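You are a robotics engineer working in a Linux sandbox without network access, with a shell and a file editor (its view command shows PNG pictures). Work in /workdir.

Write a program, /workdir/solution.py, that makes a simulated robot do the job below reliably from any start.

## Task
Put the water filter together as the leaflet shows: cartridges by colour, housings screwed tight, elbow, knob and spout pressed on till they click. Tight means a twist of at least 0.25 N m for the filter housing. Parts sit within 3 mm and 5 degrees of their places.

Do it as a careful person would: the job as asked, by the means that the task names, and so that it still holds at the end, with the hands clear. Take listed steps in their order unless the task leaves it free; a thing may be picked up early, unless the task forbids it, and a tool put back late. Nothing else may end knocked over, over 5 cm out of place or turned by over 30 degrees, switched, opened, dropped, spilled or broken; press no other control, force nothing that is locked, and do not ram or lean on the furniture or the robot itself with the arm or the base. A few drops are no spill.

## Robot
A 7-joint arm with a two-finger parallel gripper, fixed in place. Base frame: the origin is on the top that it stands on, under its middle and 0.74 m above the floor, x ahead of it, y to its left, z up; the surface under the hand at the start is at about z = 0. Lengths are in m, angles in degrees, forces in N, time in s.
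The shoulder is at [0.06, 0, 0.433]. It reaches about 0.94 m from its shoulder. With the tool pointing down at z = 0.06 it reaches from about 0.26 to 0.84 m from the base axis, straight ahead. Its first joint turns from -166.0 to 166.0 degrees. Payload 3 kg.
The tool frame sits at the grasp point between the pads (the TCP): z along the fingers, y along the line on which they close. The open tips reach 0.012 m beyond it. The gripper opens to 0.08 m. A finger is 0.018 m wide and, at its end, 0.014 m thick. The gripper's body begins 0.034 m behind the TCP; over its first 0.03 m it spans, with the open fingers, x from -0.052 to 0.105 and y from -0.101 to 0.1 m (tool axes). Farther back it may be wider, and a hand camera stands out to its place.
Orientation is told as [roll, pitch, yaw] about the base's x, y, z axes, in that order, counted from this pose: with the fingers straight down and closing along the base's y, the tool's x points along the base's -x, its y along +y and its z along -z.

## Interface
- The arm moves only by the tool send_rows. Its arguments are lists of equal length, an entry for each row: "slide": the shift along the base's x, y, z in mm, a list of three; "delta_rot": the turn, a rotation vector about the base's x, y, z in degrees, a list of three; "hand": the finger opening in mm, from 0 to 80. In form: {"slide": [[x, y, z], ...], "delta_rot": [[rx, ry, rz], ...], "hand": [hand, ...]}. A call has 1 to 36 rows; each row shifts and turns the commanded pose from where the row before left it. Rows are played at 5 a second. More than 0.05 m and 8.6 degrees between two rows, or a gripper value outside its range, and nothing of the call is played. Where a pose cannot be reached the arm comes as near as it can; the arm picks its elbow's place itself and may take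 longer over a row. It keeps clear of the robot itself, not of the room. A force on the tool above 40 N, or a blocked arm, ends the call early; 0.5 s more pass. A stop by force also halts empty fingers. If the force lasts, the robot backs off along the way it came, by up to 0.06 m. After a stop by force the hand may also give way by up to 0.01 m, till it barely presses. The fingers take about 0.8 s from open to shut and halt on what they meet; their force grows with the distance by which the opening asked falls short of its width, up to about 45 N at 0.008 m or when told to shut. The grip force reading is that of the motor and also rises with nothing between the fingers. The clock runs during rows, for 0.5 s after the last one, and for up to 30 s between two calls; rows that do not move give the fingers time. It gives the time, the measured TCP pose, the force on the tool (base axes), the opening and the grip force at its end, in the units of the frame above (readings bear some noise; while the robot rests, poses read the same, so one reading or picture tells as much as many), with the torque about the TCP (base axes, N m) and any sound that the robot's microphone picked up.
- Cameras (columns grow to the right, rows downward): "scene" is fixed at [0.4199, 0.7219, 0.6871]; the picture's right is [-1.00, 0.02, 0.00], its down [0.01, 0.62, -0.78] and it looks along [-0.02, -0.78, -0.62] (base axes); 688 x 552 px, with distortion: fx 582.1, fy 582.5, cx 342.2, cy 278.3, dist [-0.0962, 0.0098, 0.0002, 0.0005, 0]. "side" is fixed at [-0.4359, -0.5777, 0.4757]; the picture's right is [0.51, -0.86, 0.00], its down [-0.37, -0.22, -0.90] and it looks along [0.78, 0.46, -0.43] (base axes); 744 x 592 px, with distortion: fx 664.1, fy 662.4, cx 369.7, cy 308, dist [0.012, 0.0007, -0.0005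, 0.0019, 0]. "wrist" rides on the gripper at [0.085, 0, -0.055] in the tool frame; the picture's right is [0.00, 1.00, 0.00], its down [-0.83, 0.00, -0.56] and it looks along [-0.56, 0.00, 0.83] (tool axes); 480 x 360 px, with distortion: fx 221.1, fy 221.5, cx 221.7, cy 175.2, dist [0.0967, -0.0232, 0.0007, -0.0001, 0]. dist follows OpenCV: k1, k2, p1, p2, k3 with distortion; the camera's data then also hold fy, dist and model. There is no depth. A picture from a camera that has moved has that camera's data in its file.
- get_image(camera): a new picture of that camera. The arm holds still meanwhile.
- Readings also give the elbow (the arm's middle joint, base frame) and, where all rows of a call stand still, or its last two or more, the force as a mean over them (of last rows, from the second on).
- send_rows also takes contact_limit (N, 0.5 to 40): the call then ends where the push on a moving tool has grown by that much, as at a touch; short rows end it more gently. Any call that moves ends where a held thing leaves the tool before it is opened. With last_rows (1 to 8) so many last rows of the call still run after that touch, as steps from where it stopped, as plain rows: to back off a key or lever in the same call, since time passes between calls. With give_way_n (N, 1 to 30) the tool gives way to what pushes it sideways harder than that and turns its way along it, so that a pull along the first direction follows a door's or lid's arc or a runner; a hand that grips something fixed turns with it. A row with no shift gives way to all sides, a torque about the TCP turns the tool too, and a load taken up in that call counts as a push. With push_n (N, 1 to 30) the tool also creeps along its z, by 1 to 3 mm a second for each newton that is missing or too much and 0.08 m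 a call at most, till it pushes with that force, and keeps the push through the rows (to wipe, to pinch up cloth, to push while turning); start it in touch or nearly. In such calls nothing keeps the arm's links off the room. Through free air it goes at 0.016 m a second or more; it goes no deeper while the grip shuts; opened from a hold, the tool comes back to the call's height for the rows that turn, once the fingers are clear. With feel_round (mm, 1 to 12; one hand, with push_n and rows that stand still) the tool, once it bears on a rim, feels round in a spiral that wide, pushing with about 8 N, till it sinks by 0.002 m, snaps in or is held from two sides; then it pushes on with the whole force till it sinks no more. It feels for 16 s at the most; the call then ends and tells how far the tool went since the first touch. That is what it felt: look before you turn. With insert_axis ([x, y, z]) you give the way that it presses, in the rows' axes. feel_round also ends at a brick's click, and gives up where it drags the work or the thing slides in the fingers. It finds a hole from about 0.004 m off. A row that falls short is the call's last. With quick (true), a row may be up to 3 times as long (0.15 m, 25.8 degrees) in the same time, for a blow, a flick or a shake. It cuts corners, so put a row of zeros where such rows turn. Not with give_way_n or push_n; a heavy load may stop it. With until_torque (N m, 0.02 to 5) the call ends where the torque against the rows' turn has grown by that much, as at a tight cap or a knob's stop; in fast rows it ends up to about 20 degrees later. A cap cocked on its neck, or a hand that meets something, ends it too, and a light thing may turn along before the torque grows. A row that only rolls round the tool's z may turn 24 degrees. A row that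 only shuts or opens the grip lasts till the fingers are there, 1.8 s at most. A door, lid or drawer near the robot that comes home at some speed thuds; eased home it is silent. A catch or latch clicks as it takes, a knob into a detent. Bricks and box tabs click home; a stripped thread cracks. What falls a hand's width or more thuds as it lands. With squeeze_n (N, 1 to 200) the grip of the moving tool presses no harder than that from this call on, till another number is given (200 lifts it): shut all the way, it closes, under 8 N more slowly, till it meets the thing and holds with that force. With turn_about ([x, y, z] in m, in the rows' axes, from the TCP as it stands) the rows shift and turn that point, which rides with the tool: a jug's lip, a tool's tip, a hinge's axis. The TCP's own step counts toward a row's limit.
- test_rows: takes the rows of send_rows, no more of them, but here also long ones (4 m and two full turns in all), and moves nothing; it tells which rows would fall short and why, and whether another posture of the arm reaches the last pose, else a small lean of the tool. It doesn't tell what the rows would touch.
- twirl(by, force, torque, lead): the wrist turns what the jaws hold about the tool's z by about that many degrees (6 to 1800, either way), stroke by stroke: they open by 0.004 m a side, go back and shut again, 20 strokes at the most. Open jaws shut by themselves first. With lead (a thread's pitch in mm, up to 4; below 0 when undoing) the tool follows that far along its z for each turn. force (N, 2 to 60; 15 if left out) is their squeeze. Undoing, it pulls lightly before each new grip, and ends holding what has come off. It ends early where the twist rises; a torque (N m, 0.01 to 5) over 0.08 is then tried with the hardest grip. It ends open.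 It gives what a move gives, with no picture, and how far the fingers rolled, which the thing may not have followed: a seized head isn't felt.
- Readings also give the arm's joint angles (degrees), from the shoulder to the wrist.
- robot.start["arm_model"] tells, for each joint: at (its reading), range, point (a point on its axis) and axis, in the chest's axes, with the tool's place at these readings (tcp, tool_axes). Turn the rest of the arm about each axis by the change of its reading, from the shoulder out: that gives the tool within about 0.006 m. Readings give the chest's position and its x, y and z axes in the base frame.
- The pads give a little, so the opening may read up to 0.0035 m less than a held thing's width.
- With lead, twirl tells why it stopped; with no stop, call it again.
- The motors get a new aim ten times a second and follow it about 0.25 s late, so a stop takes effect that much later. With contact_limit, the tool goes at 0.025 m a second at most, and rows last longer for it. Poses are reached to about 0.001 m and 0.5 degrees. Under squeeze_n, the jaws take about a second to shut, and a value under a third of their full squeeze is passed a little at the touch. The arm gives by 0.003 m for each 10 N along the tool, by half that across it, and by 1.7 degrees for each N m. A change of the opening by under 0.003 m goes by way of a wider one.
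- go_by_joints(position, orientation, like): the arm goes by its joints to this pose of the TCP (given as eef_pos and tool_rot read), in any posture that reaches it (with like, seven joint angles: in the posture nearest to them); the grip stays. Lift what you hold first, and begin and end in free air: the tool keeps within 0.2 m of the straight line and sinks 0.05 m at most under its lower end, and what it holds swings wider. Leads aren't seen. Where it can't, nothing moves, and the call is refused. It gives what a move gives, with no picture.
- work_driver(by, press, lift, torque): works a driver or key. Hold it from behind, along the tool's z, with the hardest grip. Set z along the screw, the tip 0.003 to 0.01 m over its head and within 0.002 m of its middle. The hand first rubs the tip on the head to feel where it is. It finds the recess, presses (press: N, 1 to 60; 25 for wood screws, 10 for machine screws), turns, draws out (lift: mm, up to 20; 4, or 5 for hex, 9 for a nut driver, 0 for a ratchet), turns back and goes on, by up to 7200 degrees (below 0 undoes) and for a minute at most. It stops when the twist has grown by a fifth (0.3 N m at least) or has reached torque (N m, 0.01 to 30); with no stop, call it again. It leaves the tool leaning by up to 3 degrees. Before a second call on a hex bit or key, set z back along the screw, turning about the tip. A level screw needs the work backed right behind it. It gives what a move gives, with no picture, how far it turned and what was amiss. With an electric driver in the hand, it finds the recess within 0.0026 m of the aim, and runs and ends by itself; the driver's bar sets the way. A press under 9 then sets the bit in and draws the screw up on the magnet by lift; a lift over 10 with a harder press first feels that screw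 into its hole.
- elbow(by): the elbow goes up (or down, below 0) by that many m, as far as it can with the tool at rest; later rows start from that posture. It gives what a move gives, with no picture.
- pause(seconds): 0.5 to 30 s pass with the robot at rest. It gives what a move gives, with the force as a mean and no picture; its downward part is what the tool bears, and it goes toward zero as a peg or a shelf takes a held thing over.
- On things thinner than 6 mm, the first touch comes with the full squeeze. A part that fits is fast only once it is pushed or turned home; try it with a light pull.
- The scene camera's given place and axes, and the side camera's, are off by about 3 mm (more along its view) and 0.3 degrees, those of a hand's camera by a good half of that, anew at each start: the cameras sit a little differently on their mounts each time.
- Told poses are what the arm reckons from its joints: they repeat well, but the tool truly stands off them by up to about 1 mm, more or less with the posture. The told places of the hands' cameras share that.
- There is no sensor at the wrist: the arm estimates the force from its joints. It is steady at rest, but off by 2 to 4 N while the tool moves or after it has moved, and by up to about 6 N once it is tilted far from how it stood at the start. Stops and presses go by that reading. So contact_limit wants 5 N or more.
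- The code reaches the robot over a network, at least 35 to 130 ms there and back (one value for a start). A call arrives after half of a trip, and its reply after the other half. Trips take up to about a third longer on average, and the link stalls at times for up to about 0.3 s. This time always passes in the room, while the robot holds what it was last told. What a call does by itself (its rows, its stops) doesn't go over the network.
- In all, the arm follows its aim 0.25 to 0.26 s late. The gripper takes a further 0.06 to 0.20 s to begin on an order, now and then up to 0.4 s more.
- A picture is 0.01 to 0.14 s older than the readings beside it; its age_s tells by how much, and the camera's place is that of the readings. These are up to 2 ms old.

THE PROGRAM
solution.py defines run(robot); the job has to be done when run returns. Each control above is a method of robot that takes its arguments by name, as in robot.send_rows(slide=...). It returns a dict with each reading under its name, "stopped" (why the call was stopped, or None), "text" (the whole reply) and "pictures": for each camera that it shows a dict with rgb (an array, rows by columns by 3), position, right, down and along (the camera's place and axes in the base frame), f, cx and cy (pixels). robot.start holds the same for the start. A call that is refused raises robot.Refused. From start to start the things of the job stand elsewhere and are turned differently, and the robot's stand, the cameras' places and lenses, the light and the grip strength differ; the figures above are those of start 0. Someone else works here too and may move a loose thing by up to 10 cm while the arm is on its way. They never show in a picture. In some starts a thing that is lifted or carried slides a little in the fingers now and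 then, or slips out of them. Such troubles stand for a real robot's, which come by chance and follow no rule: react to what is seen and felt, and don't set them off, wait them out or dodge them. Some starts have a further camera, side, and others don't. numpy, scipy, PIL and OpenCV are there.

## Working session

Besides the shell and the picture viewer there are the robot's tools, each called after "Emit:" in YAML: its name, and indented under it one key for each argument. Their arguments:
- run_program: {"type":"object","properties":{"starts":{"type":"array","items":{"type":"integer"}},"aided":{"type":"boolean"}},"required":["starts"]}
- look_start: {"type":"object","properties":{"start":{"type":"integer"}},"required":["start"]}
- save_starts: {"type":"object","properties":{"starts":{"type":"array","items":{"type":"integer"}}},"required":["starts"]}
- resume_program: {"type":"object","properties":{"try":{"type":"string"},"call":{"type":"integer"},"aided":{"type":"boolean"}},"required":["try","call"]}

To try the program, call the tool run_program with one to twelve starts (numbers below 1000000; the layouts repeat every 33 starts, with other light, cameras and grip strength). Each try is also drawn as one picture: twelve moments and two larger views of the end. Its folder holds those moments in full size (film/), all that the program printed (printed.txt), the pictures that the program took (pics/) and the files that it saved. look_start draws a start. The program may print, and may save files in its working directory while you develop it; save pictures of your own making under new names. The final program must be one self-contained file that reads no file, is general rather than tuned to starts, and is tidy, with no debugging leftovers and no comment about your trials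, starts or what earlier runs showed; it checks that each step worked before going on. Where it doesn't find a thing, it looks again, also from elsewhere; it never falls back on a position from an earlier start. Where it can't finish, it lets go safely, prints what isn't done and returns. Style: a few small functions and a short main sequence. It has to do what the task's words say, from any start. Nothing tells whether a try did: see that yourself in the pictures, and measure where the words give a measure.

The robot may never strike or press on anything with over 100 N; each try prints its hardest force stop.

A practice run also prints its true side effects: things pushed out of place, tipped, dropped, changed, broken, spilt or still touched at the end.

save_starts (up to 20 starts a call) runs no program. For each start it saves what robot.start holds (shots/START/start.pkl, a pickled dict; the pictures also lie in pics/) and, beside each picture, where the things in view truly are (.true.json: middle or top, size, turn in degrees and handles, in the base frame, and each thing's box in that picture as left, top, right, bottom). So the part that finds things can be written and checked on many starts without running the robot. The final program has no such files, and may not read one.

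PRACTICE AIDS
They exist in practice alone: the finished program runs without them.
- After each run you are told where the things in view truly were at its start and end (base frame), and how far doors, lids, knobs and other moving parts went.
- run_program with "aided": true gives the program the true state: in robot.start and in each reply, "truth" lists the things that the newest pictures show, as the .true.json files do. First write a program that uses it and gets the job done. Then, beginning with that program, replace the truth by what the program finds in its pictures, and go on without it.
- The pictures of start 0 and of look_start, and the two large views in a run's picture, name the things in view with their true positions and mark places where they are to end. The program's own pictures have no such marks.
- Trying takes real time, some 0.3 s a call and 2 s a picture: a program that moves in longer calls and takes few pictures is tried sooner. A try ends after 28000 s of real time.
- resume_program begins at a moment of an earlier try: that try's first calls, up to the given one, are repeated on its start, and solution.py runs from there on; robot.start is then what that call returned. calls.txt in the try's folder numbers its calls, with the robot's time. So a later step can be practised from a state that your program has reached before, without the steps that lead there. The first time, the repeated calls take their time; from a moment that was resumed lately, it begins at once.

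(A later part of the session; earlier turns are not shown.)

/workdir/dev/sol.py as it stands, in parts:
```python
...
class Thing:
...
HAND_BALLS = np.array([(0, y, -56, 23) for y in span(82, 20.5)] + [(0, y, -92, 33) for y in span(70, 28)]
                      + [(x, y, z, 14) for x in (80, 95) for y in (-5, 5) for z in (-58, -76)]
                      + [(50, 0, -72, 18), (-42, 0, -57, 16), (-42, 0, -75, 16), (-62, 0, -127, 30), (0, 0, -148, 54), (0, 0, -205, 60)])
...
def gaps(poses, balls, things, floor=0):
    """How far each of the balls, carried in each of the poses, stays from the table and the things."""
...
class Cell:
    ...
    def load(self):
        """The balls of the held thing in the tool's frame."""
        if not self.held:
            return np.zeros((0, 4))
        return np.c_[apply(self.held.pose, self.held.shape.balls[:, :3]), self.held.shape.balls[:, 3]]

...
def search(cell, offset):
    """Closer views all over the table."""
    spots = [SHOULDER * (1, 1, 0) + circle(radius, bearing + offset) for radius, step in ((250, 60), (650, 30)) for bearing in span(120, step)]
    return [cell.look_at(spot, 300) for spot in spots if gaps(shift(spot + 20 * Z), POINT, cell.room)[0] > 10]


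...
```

```bash
cd /workdir/dev && cat > q7.py <<'E'
from vd import *
D=pickle.load(open('/workdir/runs/022_start3/tests.pkl','rb')); last=None
for side,yaw,pitch,P,t in D:
    if last!=(side,yaw): print('\n',side,yaw,end=': '); last=(side,yaw)
    m=re.search(r'\(row (\d+): ([^;]*); short by ([\d.]+)',t); g=gaps(P[3],HAND_BALLS,[Thing(STAND,np.eye(4)),Thing(COLUMN,np.eye(4))],-100).min()
    print(f'{pitch}[{g:.0f}]', 'ok' if not m else f"r{m[1]}{'B' if 'body' in m[2] else 'J'}{float(m[3])*1000:.0f}",end='  ')
E
python3 q7.py
```

```text
 1 -30: 35[-10] r4B39  40[-4] r4B17  45[1] ok  50[4] ok  55[7] ok  60[10] ok  65[13] ok  
 1 -20: 35[-18] r3B7  40[-11] r4B26  45[-3] r4B6  50[5] ok  55[14] ok  60[22] ok  65[26] ok  
 1 -10: 35[-25] r3B14  40[-17] r4B32  45[-8] r4B14  50[1] r5B3  55[10] ok  60[19] ok  65[29] ok  
 1 0: 35[-31] r3B20  40[-22] r4B39  45[-13] r4B19  50[-4] r5B11  55[6] ok  60[16] ok  65[26] ok  
 1 10: 35[-36] r3B25  40[-27] r3B4  45[-17] r4B25  50[-7] r4B6  55[2] ok  60[12] ok  65[21] ok  
 1 20: 35[-41] r3B34  40[-32] r3B14  45[-22] r4B35  50[-12] r4B18  55[-3] r5B11  60[5] ok  65[8] ok  
 1 30: 35[-44] r3B42  40[-35] r3B24  45[-26] r3B6  50[-22] r4B27  55[-19] r4B16  60[-14] r5B12  65[-9] r5B6  
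 1 160: -10[-51] r1J74  -15[-39] r1J52  -20[-27] r1J21  -25[-21] r2B156  -30[-16] r3J26  -35[-12] r4B8  -40[-8] r5B8  
 1 180: -10[-40] r1J62  -15[-29] r1J37  -20[-19] r1B17  -25[-13] r2B142  -30[-6] r3J21  -35[0] ok  -40[6] ok  
 1 200: -10[-26] r1J57  -15[-16] r1J38  -20[-9] r1J10  -25[-3] ok  -30[2] ok  -35[6] ok  -40[10] ok  
 -1 -30: 35[-43] r3B35  40[-35] r3B15  45[-26] r4B36  50[-22] r4B22  55[-19] r4B16  60[-14] r4B6  65[-9] r5B8  
 -1 -20: 35[-40] r3B25  40[-31] r3B6  45[-21] r4B26  50[-11] r4B8  55[-2] ok  60[5] ok  65[8] ok  
 -1 -10: 35[-35] r3B20  40[-26] r4B39  45[-16] r4B20  50[-7] r5B11  55[3] ok  60[13] ok  65[21] ok  
 -1 0: 35[-30] r3B15  40[-21] r4B34  45[-12] r4B15  50[-3] r5B6  55[7] ok  60[17] ok  65[26] ok  
 -1 10: 35[-24] r3B8  40[-16] r4B27  45[-7] r4B9  50[2] ok  55[11] ok  60[20] ok  65[29] ok  
 -1 20: 35[-16] r4B40  40[-9] r4B19  45[-2] r5B9  50[6] ok  55[14] ok  60[22] ok  65[26] ok  
 -1 30: 35[-8] r4B28  40[-3] r4B5  45[1] ok  50[4] ok  55[7] ok  60[10] ok  65[13] ok  
 -1 160: -10[-27] r1J57  -15[-18] r1J35  -20[-9] r1J8  -25[-3] r2J121  -30[2] r3J17  -35[6] ok  -40[10] ok  
 -1 180: -10[-42] r1B66  -15[-30] r1B43  -20[-19] r1B18  -25[-13] r2B145  -30[-6] r3J22  -35[0] ok  -40[6] ok  
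 -1 200: -10[-51] r1J73  -15[-39] r1J52  -20[-27] r1J20  -25[-21] r2J152  -30[-16] r2J130  -35[-12] r2J99  -40[-8] r2J78  
```

```bash
cd /workdir && wc -l src/*.py && cat src/a_*.py src/b_*.py
```

```text
  198 src/a_geometry.py
  123 src/b_parts.py
  143 src/c_vision.py
  189 src/d_finding.py
  131 src/e_reach.py
   68 src/f_arm.py
   91 src/g_cell.py
  138 src/h_survey.py
  191 src/i_handling.py
  230 src/j_job.py
 1502 total
"""Puts the water filter together in the order of its leaflet.

Lengths are in mm and angles in degrees. A pose is a 4 x 4 matrix; most helpers
take whole stacks of them, so that many candidates are judged at once.
"""
from contextlib import suppress
from dataclasses import dataclass, field
from itertools import product

import cv2
import numpy as np
from scipy import ndimage
from scipy.spatial import ConvexHull
from scipy.spatial.transform import Rotation

X, Y, Z = np.eye(3)
POINT = np.zeros((1, 4))    # a ball (x, y, z, radius) of no size


class Trouble(Exception):
    """A step did not go as it should."""


# ---------------------------------------------------------------- geometry

def shift(vector):
    pose = np.zeros(np.shape(vector)[:-1] + (4, 4)) + np.eye(4)
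    pose[..., :3, 3] = vector
    return pose


def turn(axis, angle):
    angle = np.radians(angle)[..., None, None]
    cross = np.zeros((4, 4))
    cross[:3, :3] = np.cross(np.eye(3), axis)
    return np.eye(4) + np.sin(angle) * cross + (1 - np.cos(angle)) * (cross @ cross)


def twist(step):
    """The pose for a shift and a rotation vector, six numbers in all."""
    step = np.asarray(step, float)
    pose = shift(step[..., :3])
    pose[..., :3, :3] = Rotation.from_rotvec(step[..., 3:], degrees=True).as_matrix()
    return pose


def inverse(pose):
    back = shift(-np.einsum("...ji,...j->...i", pose[..., :3, :3], pose[..., :3, 3]))
    back[..., :3, :3] = np.swapaxes(pose[..., :3, :3], -1, -2)
    return back


def apply(pose, points):
    return np.asarray(points, float) @ np.swapaxes(pose[..., :3, :3], -1, -2) + pose[..., None, :3, 3]


def place_of(pose, point=(0, 0, 0)):
    return pose[..., :3, :3] @ np.asarray(point, float) + pose[..., :3, 3]


def dot(first, second):
    return np.einsum("...i,...i->...", first, second)


def length(vector):
    return np.sqrt(dot(vector, vector))


def unit(vector):
    return vector / (length(vector)[..., None] + 1e-9)


def raised(pose, height):
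    return shift(np.multiply.outer(height, Z)) @ pose


def withdrawn(tool, way):
    return tool @ shift(np.multiply.outer(way, -Z))


def lean(pose):
    return np.degrees(np.arccos(np.clip(pose[..., 2, 2], -1, 1)))


def heading(vector):
    return np.degrees(np.arctan2(vector[..., 1], vector[..., 0]))


def difference(first, second):
    """The shift and the rotation vector that lead from one pose to another."""
    rotation = Rotation.from_matrix(second[:3, :3] @ first[:3, :3].T)
    return np.r_[place_of(second) - place_of(first), rotation.as_rotvec(degrees=True)]


def grid(*axes):
    return np.stack(np.meshgrid(*axes, indexing="ij"), -1).reshape(-1, len(axes)).astype(float)


def span(reach, step):
    return np.arange(-reach, reach + step / 2, step)


def circle(radius, angles):
    return radius * turn(Z, angles)[..., :3, 0]


DOWN = turn(Y, 180)


class Shape:
    """A solid of cylinders (radius, end, end) and boxes (corner, corner).

    Tubes are cylinders whose rims don't show, glass hides nothing, and lines
    only show.
    """

    def __init__(self, cylinders=(), tubes=(), glass=(), lines=(), boxes=()):
        solids = [*cylinders, *tubes, *glass]
        self.radius = np.array([r for r, _, _ in solids], float)
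        self.start = np.array([a for _, a, _ in solids], float).reshape(-1, 3)
        along = np.array([b for _, _, b in solids], float).reshape(-1, 3) - self.start
        self.axis, self.size = unit(along), length(along)
        self.opaque = (np.arange(len(solids)) < len(solids) - len(glass)) & (self.size > 1)
        self.boxes = np.array(boxes, float).reshape(-1, 2, 3)
        corners = np.vstack([self.start, self.start + along, *self.boxes])
        self.middle = (corners.min(0) + corners.max(0)) / 2
        self.bound = length(corners - self.middle).max() + self.radius.max(initial=0)
        edges = [e for solid in [*solids, *lines] for e in self._sides(*solid)]
        edges += [e for cylinder in cylinders for e in self._rims(*cylinder)]
        self.edges = [np.array(column, float) for column in zip(*edges)]
        self.balls = np.array([(*(start + axis * along), radius)
                               for start, axis, size, radius in zip(self.start, self.axis, self.size, self.radius)
                               for along in np.arange(min(radius, size) / 2, size, max(radius, 8)) if size > 1]).reshape(-1, 4)
        self.balls[:, 2] = self.balls[:, 2:].max(1)

    @property
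    def rims(self):
        return np.vstack([self.start, *(self.outline(1e4 * eye)[0] for eye in (X, Y))])

    @staticmethod
    def _sides(radius, start, end):
        along = np.subtract(end, start)
        count = min(round(length(along) / 3.5), 14)
        return [(start + along * (k + .5) / count, unit(along), side)
                for k in range(count) for side in {radius, -radius}]

    @staticmethod
    def _rims(radius, start, end):
        axis = unit(np.subtract(end, start))
        frame = Rotation.align_vectors([axis], [Z])[0].as_matrix()
        spokes = circle(1, np.linspace(0, 360, 12 + int(radius), endpoint=False)) @ frame.T
        ends = (start, end) if length(np.subtract(end, start)) > 1 else (end,)
        return [(centre + radius * spoke, np.cross(axis, spoke), 0) for centre in ends for spoke in spokes]

    def distance(self, points):
        """How far the points are outside the solid; below 0 inside."""
        axial = points @ self.axis.T - (self.start * self.axis).sum(1)
        square = length(points)[..., None] ** 2 - 2 * points @ self.start.T + length(self.start) ** 2
        rounds = np.stack([np.sqrt(np.abs(square - axial ** 2)) - self.radius,
                           np.abs(axial - self.size / 2) - self.size / 2], -1)
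        blocks = np.maximum(self.boxes[:, 0] - points[..., None, :], points[..., None, :] - self.boxes[:, 1])
        return np.minimum(*[(length(np.maximum(over, 0)) + np.minimum(over.max(-1), 0)).min(-1, initial=1e3)
                            for over in (rounds, blocks)])

    def hides(self, points, eye):
        """Whether something opaque stands between each point and the eye."""
        hidden = np.zeros(points.shape[:-1], bool)
        sight = eye - points
        for low, high in self.boxes[(self.boxes[:, 1] - self.boxes[:, 0]).min(1) > 10]:
            ends = [np.moveaxis((corner - points) / (sight + 1e-9), -1, 0).copy() for corner in (low + 2, high - 2)]
            hidden |= np.minimum(*ends).max(0, initial=0) < np.maximum(*ends).min(0, initial=1)
        for k in np.flatnonzero(self.opaque):
            offset, axis = points - self.start[k], self.axis[k]
            axial, climb = offset @ axis, sight @ axis + 1e-9
            ends = (.4 - axial) / climb, (self.size[k] - .4 - axial) / climb
            first, last = np.maximum(np.minimum(*ends), 0), np.minimum(np.maximum(*ends), 1)
            offset, drift = offset - axial[..., None] * axis, sight - climb[..., None] * axis
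            nearest = np.clip(-dot(offset, drift) / (dot(drift, drift) + 1e-9), first, last)
            hidden |= (first < last) & (length(offset + nearest[..., None] * drift) < self.radius[k] - .4)
        return hidden

    def outline(self, eye, every=1):
        """Points of the edges as seen from the eye, their tangents, and which of them show."""
        centres, tangents, radii = (column[::every] for column in self.edges)
        points = centres + radii[:, None] * unit(np.cross(tangents, eye - centres))
        return points, tangents, ~self.hides(points, eye)


def post(radius, low, high, x=0, y=0):
    return radius, (x, y, low), (x, y, high)


def disc(radius, height, x=0, y=0):
    return post(radius, height, height + .1, x, y)


def bent(radius, points):
    return [(radius, a, b) for a, b in zip(points, points[1:])]


# ------------------------------------------------------------------- parts

# Colours as logarithms of red, green and blue, counted from the table's.
WHITE, BLACK = (.1, .1, .1), (-1.15, -1.15, -1.1)
BLUE, YELLOW, ORANGE = (-1.07, -.72, -.2), (-.1, -.27, -1.22), (.1, -.25, -.65)
SPINS, PITCHES = np.arange(0, 360, 10), span(70, 5)
BOSSES = (-86, 0, 86)
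SEAL_RADIUS = 26.25
UPRIGHT = 0, 0


@dataclass(eq=False)
class Kind:
    """What is known of a sort of thing. Its frame stands on its foot."""
    name: str
    shape: Shape
    colour: tuple = None
    patch: tuple = (0, 0)       # radius and height of a circle inside its colour
    ring: tuple = None          # radius and height of the rim it is spotted by
    tumbles: tuple = ()         # (roll, tip) of the ways it may lie on its side
    grips: list = field(default_factory=list)
    blot: tuple = None          # colour, radius and place of a spot that stands out more than its body
    halo: Shape = None          # a shell round a shiny thing, where there should be no edges
    floors: tuple = (0, 8)      # heights that it may rest on, the usual one first
    round: bool = True
    count: int = 1
    depth: float = 0            # how far it slides into its seat
    drop: float = 0             # how far above its seat it is let go
    slack: float = 8            # how much wider the fingers open to let go
    clicks: bool = False

    @property
    def tall(self):
        return self.shape.middle[2] > 40


@dataclass(eq=False)
class Thing:
    kind: Kind
    pose: np.ndarray
    likeness: float = 0

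    @property
    def shape(self):
        return self.kind.shape

    @property
    def middle(self):
        return place_of(self.pose, self.shape.middle)


def grips(width, point, spins=None, pitches=PITCHES, aside=0, above=False, handicap=0):
    """Sets of tool poses that hold a part alike, each with the width that it reads and its handicap.

    The pads' middle is at the point, or with above their lowest corner.
    """
    found = []
    for spin, pitch in product([SPINS] if spins is None else np.reshape(spins, (-1, 1)), pitches):
        rise = above * 9.3 * (np.cos(np.radians(pitch)) + abs(np.sin(np.radians(pitch))))
        found.append((shift(point) @ turn(Z, spin) @ shift((0, aside, rise)) @ withdrawn(turn(Y, 180 + pitch), 3), width, handicap))
    return found


def cartridge(name, colour):
    return Kind(name + " cartridge", Shape([post(20, 0, 96), disc(6.8, 96), disc(6.8, -.1)]), colour, (14, 88), (20, 96),
                [(0, 90)], grips(39.5, (0, 0, 78)), depth=16)


BASE = Kind("base", Shape(
    [solid for x in BOSSES for solid in (post(22.7, 32, 47.2, x, 14), post(6.3, 47.2, 62.6, x, 14), disc(6.2, 32, x - 30.6, -38))]
    + [post(12, 32, 53.5, -150, 12), disc(6.5, 53.5, -150, 12), post(12, 32, 53.2, 150, 20), disc(6.5, 53.2, 150, 20),
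       post(12.9, 32, 36, 150, -34), post(3.8, 36, 47.4, 150, -34)], boxes=[((-175, -58, 0), (175, 58, 33))]),
    ring=(22.7, 47.2), round=False,
    grips=[grip for spin in range(0, 360, 15)
           for grip in grips(45.6, (0, 14, 34.7), spin, span(40, 10), above=True, handicap=15 * abs(np.sin(np.radians(spin))))])
MAT = Kind("mat", Shape(
    [solid for x, y, top in ((72.4, -90, 20.4), (72.4, 0, 20.4), (72.4, 90, 20.4), (128.4, -90, 27))
     for solid in (post(10.2, 8, top, x, y), disc(6.6, top, x, y))] + [post(10.2, 8, 32, 128.1, 105.2)],
    lines=bent(0, [(-41.3, -134.6, 8), (158.3, -134.6, 8), (158.3, 134.6, 8), (-41.3, 134.6, 8), (-41.3, -134.6, 8)]),
    boxes=[((-41.3, -134.6, 0), (158.3, 134.6, 8))]
    + [((-33, y + rail - 7.5, 8), (33, y + rail + 7.5, 16)) for y in (-90, 0, 90) for rail in (-21, 21)]), round=False)
SEAL = Kind("seal", Shape(glass=bent(2.25, circle(SEAL_RADIUS, np.arange(0, 361, 15)) + 2.25 * Z)), BLACK, (SEAL_RADIUS, 2),
            (28.5, 2.25), floors=(16, 8, 0), count=3, drop=19.5, slack=4.5,
            grips=[grip for side in (1, -1) for low, pitches in ((.7, [0]), (-3, span(55, 5)))
                   for grip in grips(4.6, (0, 0, low), None, pitches, side * SEAL_RADIUS, above=True, handicap=20 * (low > 0))])
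CARTRIDGES = cartridge("white", WHITE), cartridge("black", BLACK), cartridge("orange", ORANGE)
STOPPER = Kind("stopper", Shape([post(6.6, 0, 10.8), post(15.9, 10.8, 13.3), post(7, 13.3, 24)]), BLUE, (9, 13), None,
               [(0, 48)], grips(13.4, (0, 0, 14.5), above=True), count=3, depth=10)
HOUSING = Kind("housing", Shape([disc(28.7, 20), disc(23.3, 20), disc(24.7, 127)], tubes=[post(29, 0, 20)], glass=[post(25.7, 20, 127)]),
               WHITE, (27, 20), (23.3, 20), [(0, 91.5)], grips(51.6, (0, 0, 110)), count=3, depth=116)
SCREEN = Kind("screen", Shape([post(10.6, 16.6, 19.4), post(6.4, 19.4, 28.2), disc(2.8, 28.2)], tubes=[post(5.1, 0, 16.6)]), YELLOW, (4, 21), None,
              [(0, 71), (0, 114)], grips(12, (0, 0, 20), above=True), depth=16)
ELBOW = Kind("elbow", Shape([post(16, 0, 35.3), (7.2, (16, 0, 28.3), (29.6, 0, 28.3)), (7.4, (29.6, 0, 28.3), (33.8, 0, 28.3))]),
             WHITE, (9, 18), (16, 35.3), [(75, 90), (-75, 90)],
             grips(49.3, (9, 0, 27), (90, -90)) + grips(31.6, (0, 0, 24), [s + d for s in (0, 180) for d in (-30, -15, 0, 15, 30)])
             + [grip for spin, side in ((105, 1), (-105, 1), (75, -1), (-75, -1))
                for grip in grips(31.6, (0, 0, 11), spin, side * np.arange(50, 91, 5), handicap=30)],
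             blot=(BLUE, 1, (32, 0, 28)), round=False, depth=21, clicks=True)
KNOB = Kind("knob", Shape([post(13.4, 0, 19.8)]), BLUE, (7, 11), None, [(0, 90)], grips(27, (0, 0, 4), above=True), depth=12, clicks=True)
ARCH = [(37 - 37 * np.cos(angle), 0, 132.5 + 37 * np.sin(angle)) for angle in np.linspace(0, np.pi, 13)]
SPOUT = Kind("spout", Shape([post(9.3, 19, 42)], tubes=[post(5, 0, 19), *bent(4.7, [(0, 0, 42), *ARCH, (74, 0, 122)])]),
             halo=Shape(glass=bent(7.7, [(0, 0, 50), *ARCH, (74, 0, 122)])),
             grips=grips(9.3, (1, 0, 142), 0, span(50, 5)) + grips(9.3, (1, 0, 142), 180, span(50, 5), handicap=8),
             round=False, depth=18, clicks=True)
LEAFLET = Kind("leaflet", Shape(lines=bent(0, [(0, -210, 200), (0, -210, 0), (0, 210, 0), (0, 210, 200)]),
                                boxes=[((0, -212, -20), (130, 212, 302))]))
WALL = Kind("wall", Shape(lines=bent(0, [(x, 0, 0) for x in span(600, 200)]), boxes=[((-2000, 0, -50), (2000, 300, 2000))]))
STAND = Kind("stand", Shape([post(110, 0, 70), post(35, 100, 1200, -160, 170)], boxes=[((-210, -133, 62), (159, 228, 109))]))
COLUMN = Kind("robot", Shape([post(92, 100, 300, 60), post(145, 300, 520, 60)], boxes=[((-95, -95, 100), (60, 95, 240))]))
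PARTS = SPOUT, SEAL, *CARTRIDGES[::-1], HOUSING, STOPPER, KNOB, SCREEN, ELBOW

# The leaflet's steps, each with the pose of its part on the base.
STEPS = [*((SEAL, shift((x, 14, 32))) for x in BOSSES),
         *((kind, shift((x, 14, 48))) for kind, x in zip(CARTRIDGES, BOSSES)),
         *((STOPPER, shift((x, 14, 133.5))) for x in BOSSES),
         *((HOUSING, shift((x, 14, 44))) for x in BOSSES),
         (SCREEN, shift((-150, 12, 37.5))),
         (ELBOW, shift((-150, 12, 45)) @ turn(Z, 90)),
         (KNOB, shift((150, -34, 35.5))),
         (SPOUT, shift((150, 20, 36)) @ turn(Z, -90))]
SPOUT_HOLDER = 128.1, 105.2, 13.5
```

```bash
cd /workdir && cat src/c_*.py src/d_*.py
```

```text
# ------------------------------------------------------------------ seeing

FINGER_CORNERS = np.array([(x, y, z) for x in (-11, 11) for y, z in ((-1, 13.5), (16, 13.5), (31, -15), (31, -50), (3, -50))])


class View:
    """A picture of the wrist camera with its geometry."""

    def __init__(self, picture, tool, opening, mount):
        self.told = shift(np.array(picture["position"]) * 1000)
        axes = np.transpose([picture[name] for name in ("right", "down", "along")])
        self.told[:3, :3] = Rotation.from_matrix(axes).as_matrix()
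        self.mount, self.tool = mount, tool
        self.focal = np.array([picture["f"], picture.get("fy", picture["f"])])
        self.centre = np.array([picture["cx"], picture["cy"]])
        self.lens = np.array(picture.get("dist", np.zeros(5)))
        self.rgb = cv2.GaussianBlur(picture["rgb"].astype(np.float32), (0, 0), .7)
        tone = np.log(self.rgb + 6)
        self.tone = tone - np.median(tone[tone.sum(2) >= np.median(tone.sum(2))], 0)
        self.open = np.zeros(self.rgb.shape[:2], np.float32)
        self.open[4:-18, 4:-4] = 1
        for side in (1, -1):
            corners = self.project(apply(tool, (FINGER_CORNERS + Y * opening / 2) * (1, side, 1)))
            cv2.fillConvexPoly(self.open, cv2.convexHull(corners.astype(np.int32)), 0)
        self.grain = grain_of(self.tone) * self.open[..., None]

    @property
    def pose(self):
        return self.told @ self.mount

    def project(self, points):
        local = apply(inverse(self.pose), points)
        flat = np.clip(local[..., :2] / np.maximum(local[..., 2:], 1), -1.5, 1.5)
        k1, k2, p1, p2, k3 = self.lens
        r2 = np.minimum(length(flat)[..., None] ** 2, 2.5)
        return self.centre + self.focal * (flat * (1 + r2 * (k1 + r2 * (k2 + r2 * k3))) + r2 * (p2, p1)
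                                           + 2 * flat * (flat @ (p2, p1))[..., None])

    def rays(self, pixels):
        matrix = np.array([[self.focal[0], 0, self.centre[0]], [0, self.focal[1], self.centre[1]], Z])
        flat = cv2.undistortPoints(pixels.reshape(-1, 1, 2), matrix, self.lens).reshape(-1, 2)
        return unit(np.c_[flat, np.ones(len(flat))] @ self.pose[:3, :3].T)

    def sees(self, points, others=()):
        """The pixels of the points, and which of them are in sight."""
        pixels = self.project(points)
        shows = sample(self.open, pixels) > .99
        shows[shows] = ~hidden(np.asarray(points)[shows], place_of(self.pose), others)
        return pixels, shows

    def outline(self, shape, poses, others=(), every=1):
        """For a shape in some poses: its edge points, their pixels and normals, and which show."""
        local, tangents, shows = shape.outline(apply(inverse(poses), [place_of(self.pose)]), every)
        pixels, clear = self.sees(apply(poses, local), others)
        along = unit(self.project(apply(poses, local + .1 * tangents)) - pixels)
        return local, pixels, along[..., ::-1] * (1, -1), shows & clear


def hidden(points, eyes, things):
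    """Whether any of the things stands between each point and its eye."""
    covered, eyes = np.zeros(len(points), bool), np.broadcast_to(eyes, points.shape)
    if things:
        middles, sight = np.array([thing.middle for thing in things]), unit(points - eyes)
        aside = dot(middles, middles)[:, None] - 2 * middles @ eyes.T + dot(eyes, eyes) - (middles @ sight.T - dot(eyes, sight)) ** 2
        for thing, near in zip(things, aside < np.array([[thing.shape.bound ** 2] for thing in things])):
            if near.any():
                back = inverse(thing.pose)
                covered[near] |= thing.shape.hides(apply(back, points[near]), apply(back, eyes[near]))
    return covered


def sample(image, pixels):
    rows = pixels.astype(np.float32).reshape(len(pixels), -1, 2)
    return cv2.remap(image, rows, None, cv2.INTER_LINEAR).reshape(pixels.shape[:-1] + image.shape[2:])


def grain_of(tone):
    """The direction of the edge at each pixel as a doubled angle, of length near 1 where it is clear."""
    gx, gy = (cv2.Sobel(tone, -1, *order, scale=1 / 8) for order in ((1, 0), (0, 1)))
    xx, yy, xy = dot(gx, gx), dot(gy, gy), dot(gx, gy)
    return np.dstack([xx - yy, 2 * xy]) / (xx + yy + .07 ** 2)[..., None]


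def doubled(normals):
    return np.stack([normals[..., 0] ** 2 - normals[..., 1] ** 2, 2 * normals[..., 0] * normals[..., 1]], -1)


def match(shape, poses, views, others=()):
    """How well the shape's edges agree with the pictures in each pose: 0 for chance, 1 for a full match."""
    if len(poses) > 500:
        return np.concatenate([match(shape, some, views, others) for some in np.array_split(poses, len(poses) // 500 + 1)])
    every = 1 + 2 * (len(shape.edges[0]) // 120) if len(poses) > 100 else 1
    agreement, count = np.zeros(len(poses)), 12
    for view in views:
        _, pixels, normals, shows = view.outline(shape, poses, others, every)
        agreement += (dot(sample(view.grain, pixels), doubled(normals)) * shows).sum(-1)
        count += shows.sum(-1)
    return agreement / count


def nearest_edges(view, pixels, normals, reach):
    """How far along its normal the picture's edge lies from each pixel, and how clear that edge is."""
    steps = span(reach + .75, .25)
    profile = sample(view.rgb, pixels[:, None] + steps[:, None] * normals[:, None])
    slope = length(profile[:, 4:] - profile[:, :-4])
    steps, rows = steps[2:-2], np.arange(len(pixels))
    peaks = (slope[:, 1:-1] > slope[:, :-2]) & (slope[:, 1:-1] >= slope[:, 2:])
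    k = (slope[:, 1:-1] * peaks / (1 + (steps[1:-1] / reach) ** 2)).argmax(1) + 1
    before, top, after = slope[rows, k - 1], slope[rows, k], slope[rows, k + 1]
    offsets = steps[k] + np.clip((after - before) / (2 * top - before - after + 1e-6), -1, 1) / 8
    agreement = dot(sample(view.grain, pixels + offsets[:, None] * normals), doubled(normals))
    return offsets, np.maximum(agreement, 0) * peaks.any(1)


def refine(shape, pose, views, spread, axes=None, others=(), mount_spread=None):
    """Fits a pose to the pictures' edges, and with mount_spread the camera's mount as well.

    The spread tells how far the pose may be off along and about the axes, which
    are the base frame's at the shape's middle if none are given.
    """
    axes = shift(place_of(pose, shape.middle)) if axes is None else axes
    spread = np.r_[spread, np.zeros(6) if mount_spread is None else mount_spread]
    mount, fit = views[0].mount.copy(), np.zeros(12)
    for reach in (4, 3, 2.5, 2, 1.5, 1.5):
        trials = (fit + np.vstack([np.zeros(12), np.eye(12) * .01])) * spread
        poses = axes @ twist(trials[:, :6]) @ inverse(axes) @ pose
        rows = [np.zeros((0, 14))]
        for view in views:
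            local, pixels, normals, shows = view.outline(shape, poses[0], others)
            if shows.any():
                seen = view.pose @ inverse(view.told @ mount @ twist(trials[:, 6:])) @ poses
                slopes = dot(view.project(apply(seen[1:], local)) - pixels, normals).T / .01
                rows.append(np.c_[(slopes[shows], *nearest_edges(view, pixels[shows], normals[shows], reach))])
        slopes, offsets, clarity = np.split(np.vstack(rows), [12, 13], 1)
        step = np.zeros(12)
        for scale in (reach / 2, reach / 3, reach / 4):
            weighted = slopes.T * (clarity / (1 + ((offsets - slopes @ step[:, None]) / scale) ** 2)).T
            step = np.linalg.solve(weighted @ slopes + np.eye(12), weighted @ offsets[:, 0] - fit)
        fit += step
        views[0].mount[:] = mount @ twist((fit * spread)[6:])
    return axes @ twist((fit * spread)[:6]) @ inverse(axes) @ pose


# ----------------------------------------------------------------- finding

def facing(views, point, others=(), count=4):
    """The nearest of the views that have the point in sight."""
    seeing = [view for view in views if view.sees([point], others)[1][0]]
    return sorted(seeing, key=lambda view: length(place_of(view.pose) - point))[:count]


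def off_colour(tone, colour):
    miss = tone - colour
    shade = miss @ np.full((3, 1), 1 / 3)
    return length(.3 * shade + (miss - shade) / (.45 + length(colour - np.mean(colour))))


def hue_of(colour):
    return unit(np.subtract(colour, np.mean(colour) * (colour not in (WHITE, BLACK))))


def mean_seen(measure, points, views, others):
    """For each row of points, the mean of a measure of their tone in the views that show them."""
    total, count = 0, 1e-3
    for view in views:
        pixels, shows = view.sees(points, others)
        total += (measure(sample(view.tone, pixels)) * shows).sum(-1)
        count += shows.sum(-1)
    return total / count


def likeness(kind, poses, views, others=()):
    """The match of the edges, less what the colour is off and less stray edges close by."""
    score = match(kind.shape, poses, views, others)
    if kind.halo:
        score -= .7 * match(kind.halo, poses, views, others)
    if kind.colour:
        points = apply(poses, circle(kind.patch[0], range(0, 360, 60)) + kind.patch[1] * Z)
        score -= mean_seen(lambda tone: np.clip(off_colour(tone, kind.colour) - .3, 0, .5), points, views, others)
    if kind.blot:
        colour, _, spot = kind.blot
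        score += mean_seen(lambda tone: np.clip(tone @ hue_of(colour), 0, .25) - .1, apply(poses, [spot]), views, others)
    return score


def ring_cue(radius):
    offsets = grid(*[span(2 * round(radius / 2) + 4, 2)] * 2)
    weights = np.exp(-((length(offsets) - radius) / 1.8) ** 2)
    kernel = (doubled(unit(offsets)) * weights[:, None] / weights.sum()).reshape(round(len(offsets) ** .5), -1, 2)

    def cue(tone, shows):
        grain = grain_of(tone) * shows[..., None]
        return sum(cv2.filter2D(grain[..., k], -1, kernel[..., k].T) for k in (0, 1))
    return cue


def blob_cue(colour, radius):
    def cue(tone, shows):
        tint = tone @ hue_of(colour)
        ground = cv2.morphologyEx(np.where(shows, tint, 9), cv2.MORPH_OPEN, np.ones((radius + 7, radius + 7)))
        return cv2.GaussianBlur(np.maximum(tint - ground, 0) * shows, (0, 0), 1 + radius / 6)
    return cue


def sites(cue, views, region, level, count, others=()):
    """The places in the region (middle, reach), at that level, where the cue is strongest."""
    middle, reach = region
    axis = span(reach, 8)
    points = (grid(axis, axis, [level]) + middle * (1, 1, 0)).reshape(len(axis), -1, 3)
    total, seen = np.zeros((2, 4 * len(axis), 4 * len(axis)))
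    for view in views:
        pixels, shows = view.sees(points, others)
        weights = shows * np.maximum(1 - length(points - place_of(view.pose)) / 900, 0)
        for window in ndimage.find_objects(np.ceil(weights).astype(int)):
            fine = tuple(slice(4 * part.start, 4 * part.stop) for part in window)
            fine_pixels, fine_weights = (cv2.resize(image[window], None, fx=4, fy=4) for image in (pixels, weights))
            total[fine] += cue(sample(view.tone, fine_pixels), fine_weights > 0) * fine_weights
            seen[fine] += fine_weights
    strength = total / (seen + .25)
    peaks = (strength == ndimage.maximum_filter(strength, 13)) & (strength > .03)
    places = np.c_[points[0, 0, :2] + 2 * np.argwhere(peaks) - 3, np.zeros(peaks.sum())]
    strength = strength[peaks] * (gaps(shift(places + 20 * Z), POINT, others)[:, 0] > 5)
    return places[[k for k in np.argsort(-strength)[:count] if strength[k] > .25 * strength.max()]]


def climb(kind, poses, views, spread, others=()):
    """The thing that fits the pictures best near any of these poses."""
    dice = np.random.default_rng(0)
    for scale in (1, .6, .35, 0):
        best = poses[np.argsort(-likeness(kind, poses, views))[:10]]
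        axes = shift(place_of(best, kind.shape.middle * Z))
        steps = twist(dice.normal(0, scale, (20 * len(best), 6)) * spread).reshape(20, -1, 4, 4)
        poses = np.concatenate([best, *(axes @ steps @ inverse(axes) @ best)])
    pose = refine(kind.shape, best[likeness(kind, best, views, others).argmax()], views, spread, others=others)
    return Thing(kind, pose, likeness(kind, pose[None], views, others)[0])


def best_of(things):
    return max(things, key=lambda thing: thing.likeness, default=None)


def rests(kind, tumbles, spot):
    """The poses in which a part may stand or lie on the table or the mat, with that spot of it near the origin."""
    poses = np.concatenate([turn(Z, SPINS if tip or not kind.round else [0]) @ turn(Y, tip) @ turn(Z, roll) for roll, tip in tumbles])
    poses = poses @ shift(-np.array(spot))
    poses = raised(poses, -apply(poses, kind.shape.rims)[..., 2].min(1))
    offsets = span(4 * round(kind.shape.bound / 28), 4)
    return (shift(grid(offsets, offsets, kind.floors))[:, None] @ poses).reshape(-1, 4, 4)


def settle(kind, poses, views, others=()):
    """As climb, for a part that most likely rests squarely but may lean on something."""
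    square = climb(kind, poses, views, (2.5, 2.5, 0, 0, 0, 5), others)
    if square.likeness > .15:
        leaning = climb(kind, square.pose[None], views, (2, 2, 3, 10, 10, 5), others)
        if leaning.likeness > square.likeness + .06:
            return leaning
    return square


def sightings(kind, views, region, others, fallen=False):
    """Things of this kind that the views may show in the region."""
    searches = []
    if kind.ring:
        radius, height = kind.ring
        searches += [(ring_cue(radius), floor + height, rests(kind, [UPRIGHT], Z)) for floor in kind.floors[:3 if fallen else 1]]
    if kind.tumbles and (fallen or not kind.tall):
        colour, radius, spot = kind.blot or (kind.colour, min(kind.patch[0] + 7, 21), kind.patch[1] * Z)
        searches += [(blob_cue(colour, radius), 20, rests(kind, [UPRIGHT, *kind.tumbles], spot))]
    leads = []
    for cue, level, poses in searches:
        for site in sites(cue, views, region, level, 16, others):
            if seeing := facing(views, site + 25 * Z, others):
                scores = likeness(kind, shift(site) @ poses, seeing[:3])
                leads.append((scores.max(), shift(site) @ poses[np.argsort(-scores)[:60]], seeing))
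    leads = sorted(leads, key=lambda lead: -lead[0])[:kind.count + 3]
    return [settle(kind, poses, seeing, others) for _, poses, seeing in leads]


def turned_about(kind, places, offsets, views):
    """A large thing that has one of the offsets at one of the places."""
    poses = (turn(Z, np.arange(0, 360, 3))[:, None] @ shift(-np.array(offsets))).reshape(-1, 4, 4)
    return best_of(climb(kind, shift(place * (1, 1, 0)) @ poses, seeing, (2, 2, 0, 0, 0, 1))
                   for place in places if (seeing := facing(views, place)))


def landmarks(views):
    """Points in space that one view and the next both show."""
    sift, found, points = cv2.SIFT_create(contrastThreshold=.02), [], []
    for view in views:
        keys, looks = sift.detectAndCompute(view.rgb.mean(2).astype(np.uint8), view.open.astype(np.uint8))
        if keys:
            found.append((place_of(view.pose), view.rays(np.array([key.pt for key in keys])), looks))
    for (eye, rays, looks), (next_eye, next_rays, next_looks) in zip(found, found[1:]):
        for pair in cv2.BFMatcher(crossCheck=True).match(looks, next_looks):
            ray, next_ray = rays[pair.queryIdx], next_rays[pair.trainIdx]
            normal = np.cross(ray, next_ray)
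            way = np.cross(next_eye - eye, next_ray) @ normal / (normal @ normal + 1e-9)
            if way > 0 and abs(unit(normal) @ (next_eye - eye)) < 3:
                points.append(eye + way * ray)
    return np.reshape(points, (-1, 3))


def find_leaflet(views):
    """The plane, leaning back by 30 degrees, that holds most of the landmarks above the table."""
    points = landmarks(views)
    points = points[(points[:, 2] > 20) & (points[:, 2] < 300)]
    if len(points) < 20:
        return None
    frames = turn(Z, np.arange(360)) @ turn(Y, 30)
    local = apply(inverse(frames), points)
    counts = np.array([(np.abs(depths[::5, None] - depths) < 4).sum(1) for depths in local[..., 0]])
    frame, anchor = np.unravel_index(counts.argmax(), counts.shape)
    members = np.abs(local[frame, :, 0] - local[frame, 5 * anchor, 0]) < 4
    middle = place_of(frames[frame], np.median(local[frame, members], 0))
    foot = middle - frames[frame, :3, 2] * middle[2] / frames[frame, 2, 2]
    return climb(LEAFLET, shift(foot) @ frames[frame] @ shift(np.outer(span(90, 2), Y)), views, (1.5, 1.5, 0, 0, 0, .5))


def find_wall(views, mat, others):
    """The wall rises behind the table's far edge, which runs along the mat."""
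    poses = mat.pose @ shift(np.outer(np.arange(300, 700, 2), Y))
    scores = match(WALL.shape, poses, views, others)
    return Thing(WALL, poses[np.argmax(scores > .5 * scores.max())], scores.max())


def find_spout(views, mat, others):
    poses = mat.pose @ shift(SPOUT_HOLDER) @ turn(Z, np.arange(0, 360, 2)) @ turn(Y, 2)
    seeing = [view for view in views if view.sees(apply(poses[0], [(0, 0, 40), (0, 0, 150)]))[1].any()]
    return [climb(SPOUT, poses, seeing, (1, 1, .5, .7, .7, 2), others)] if seeing else []
```

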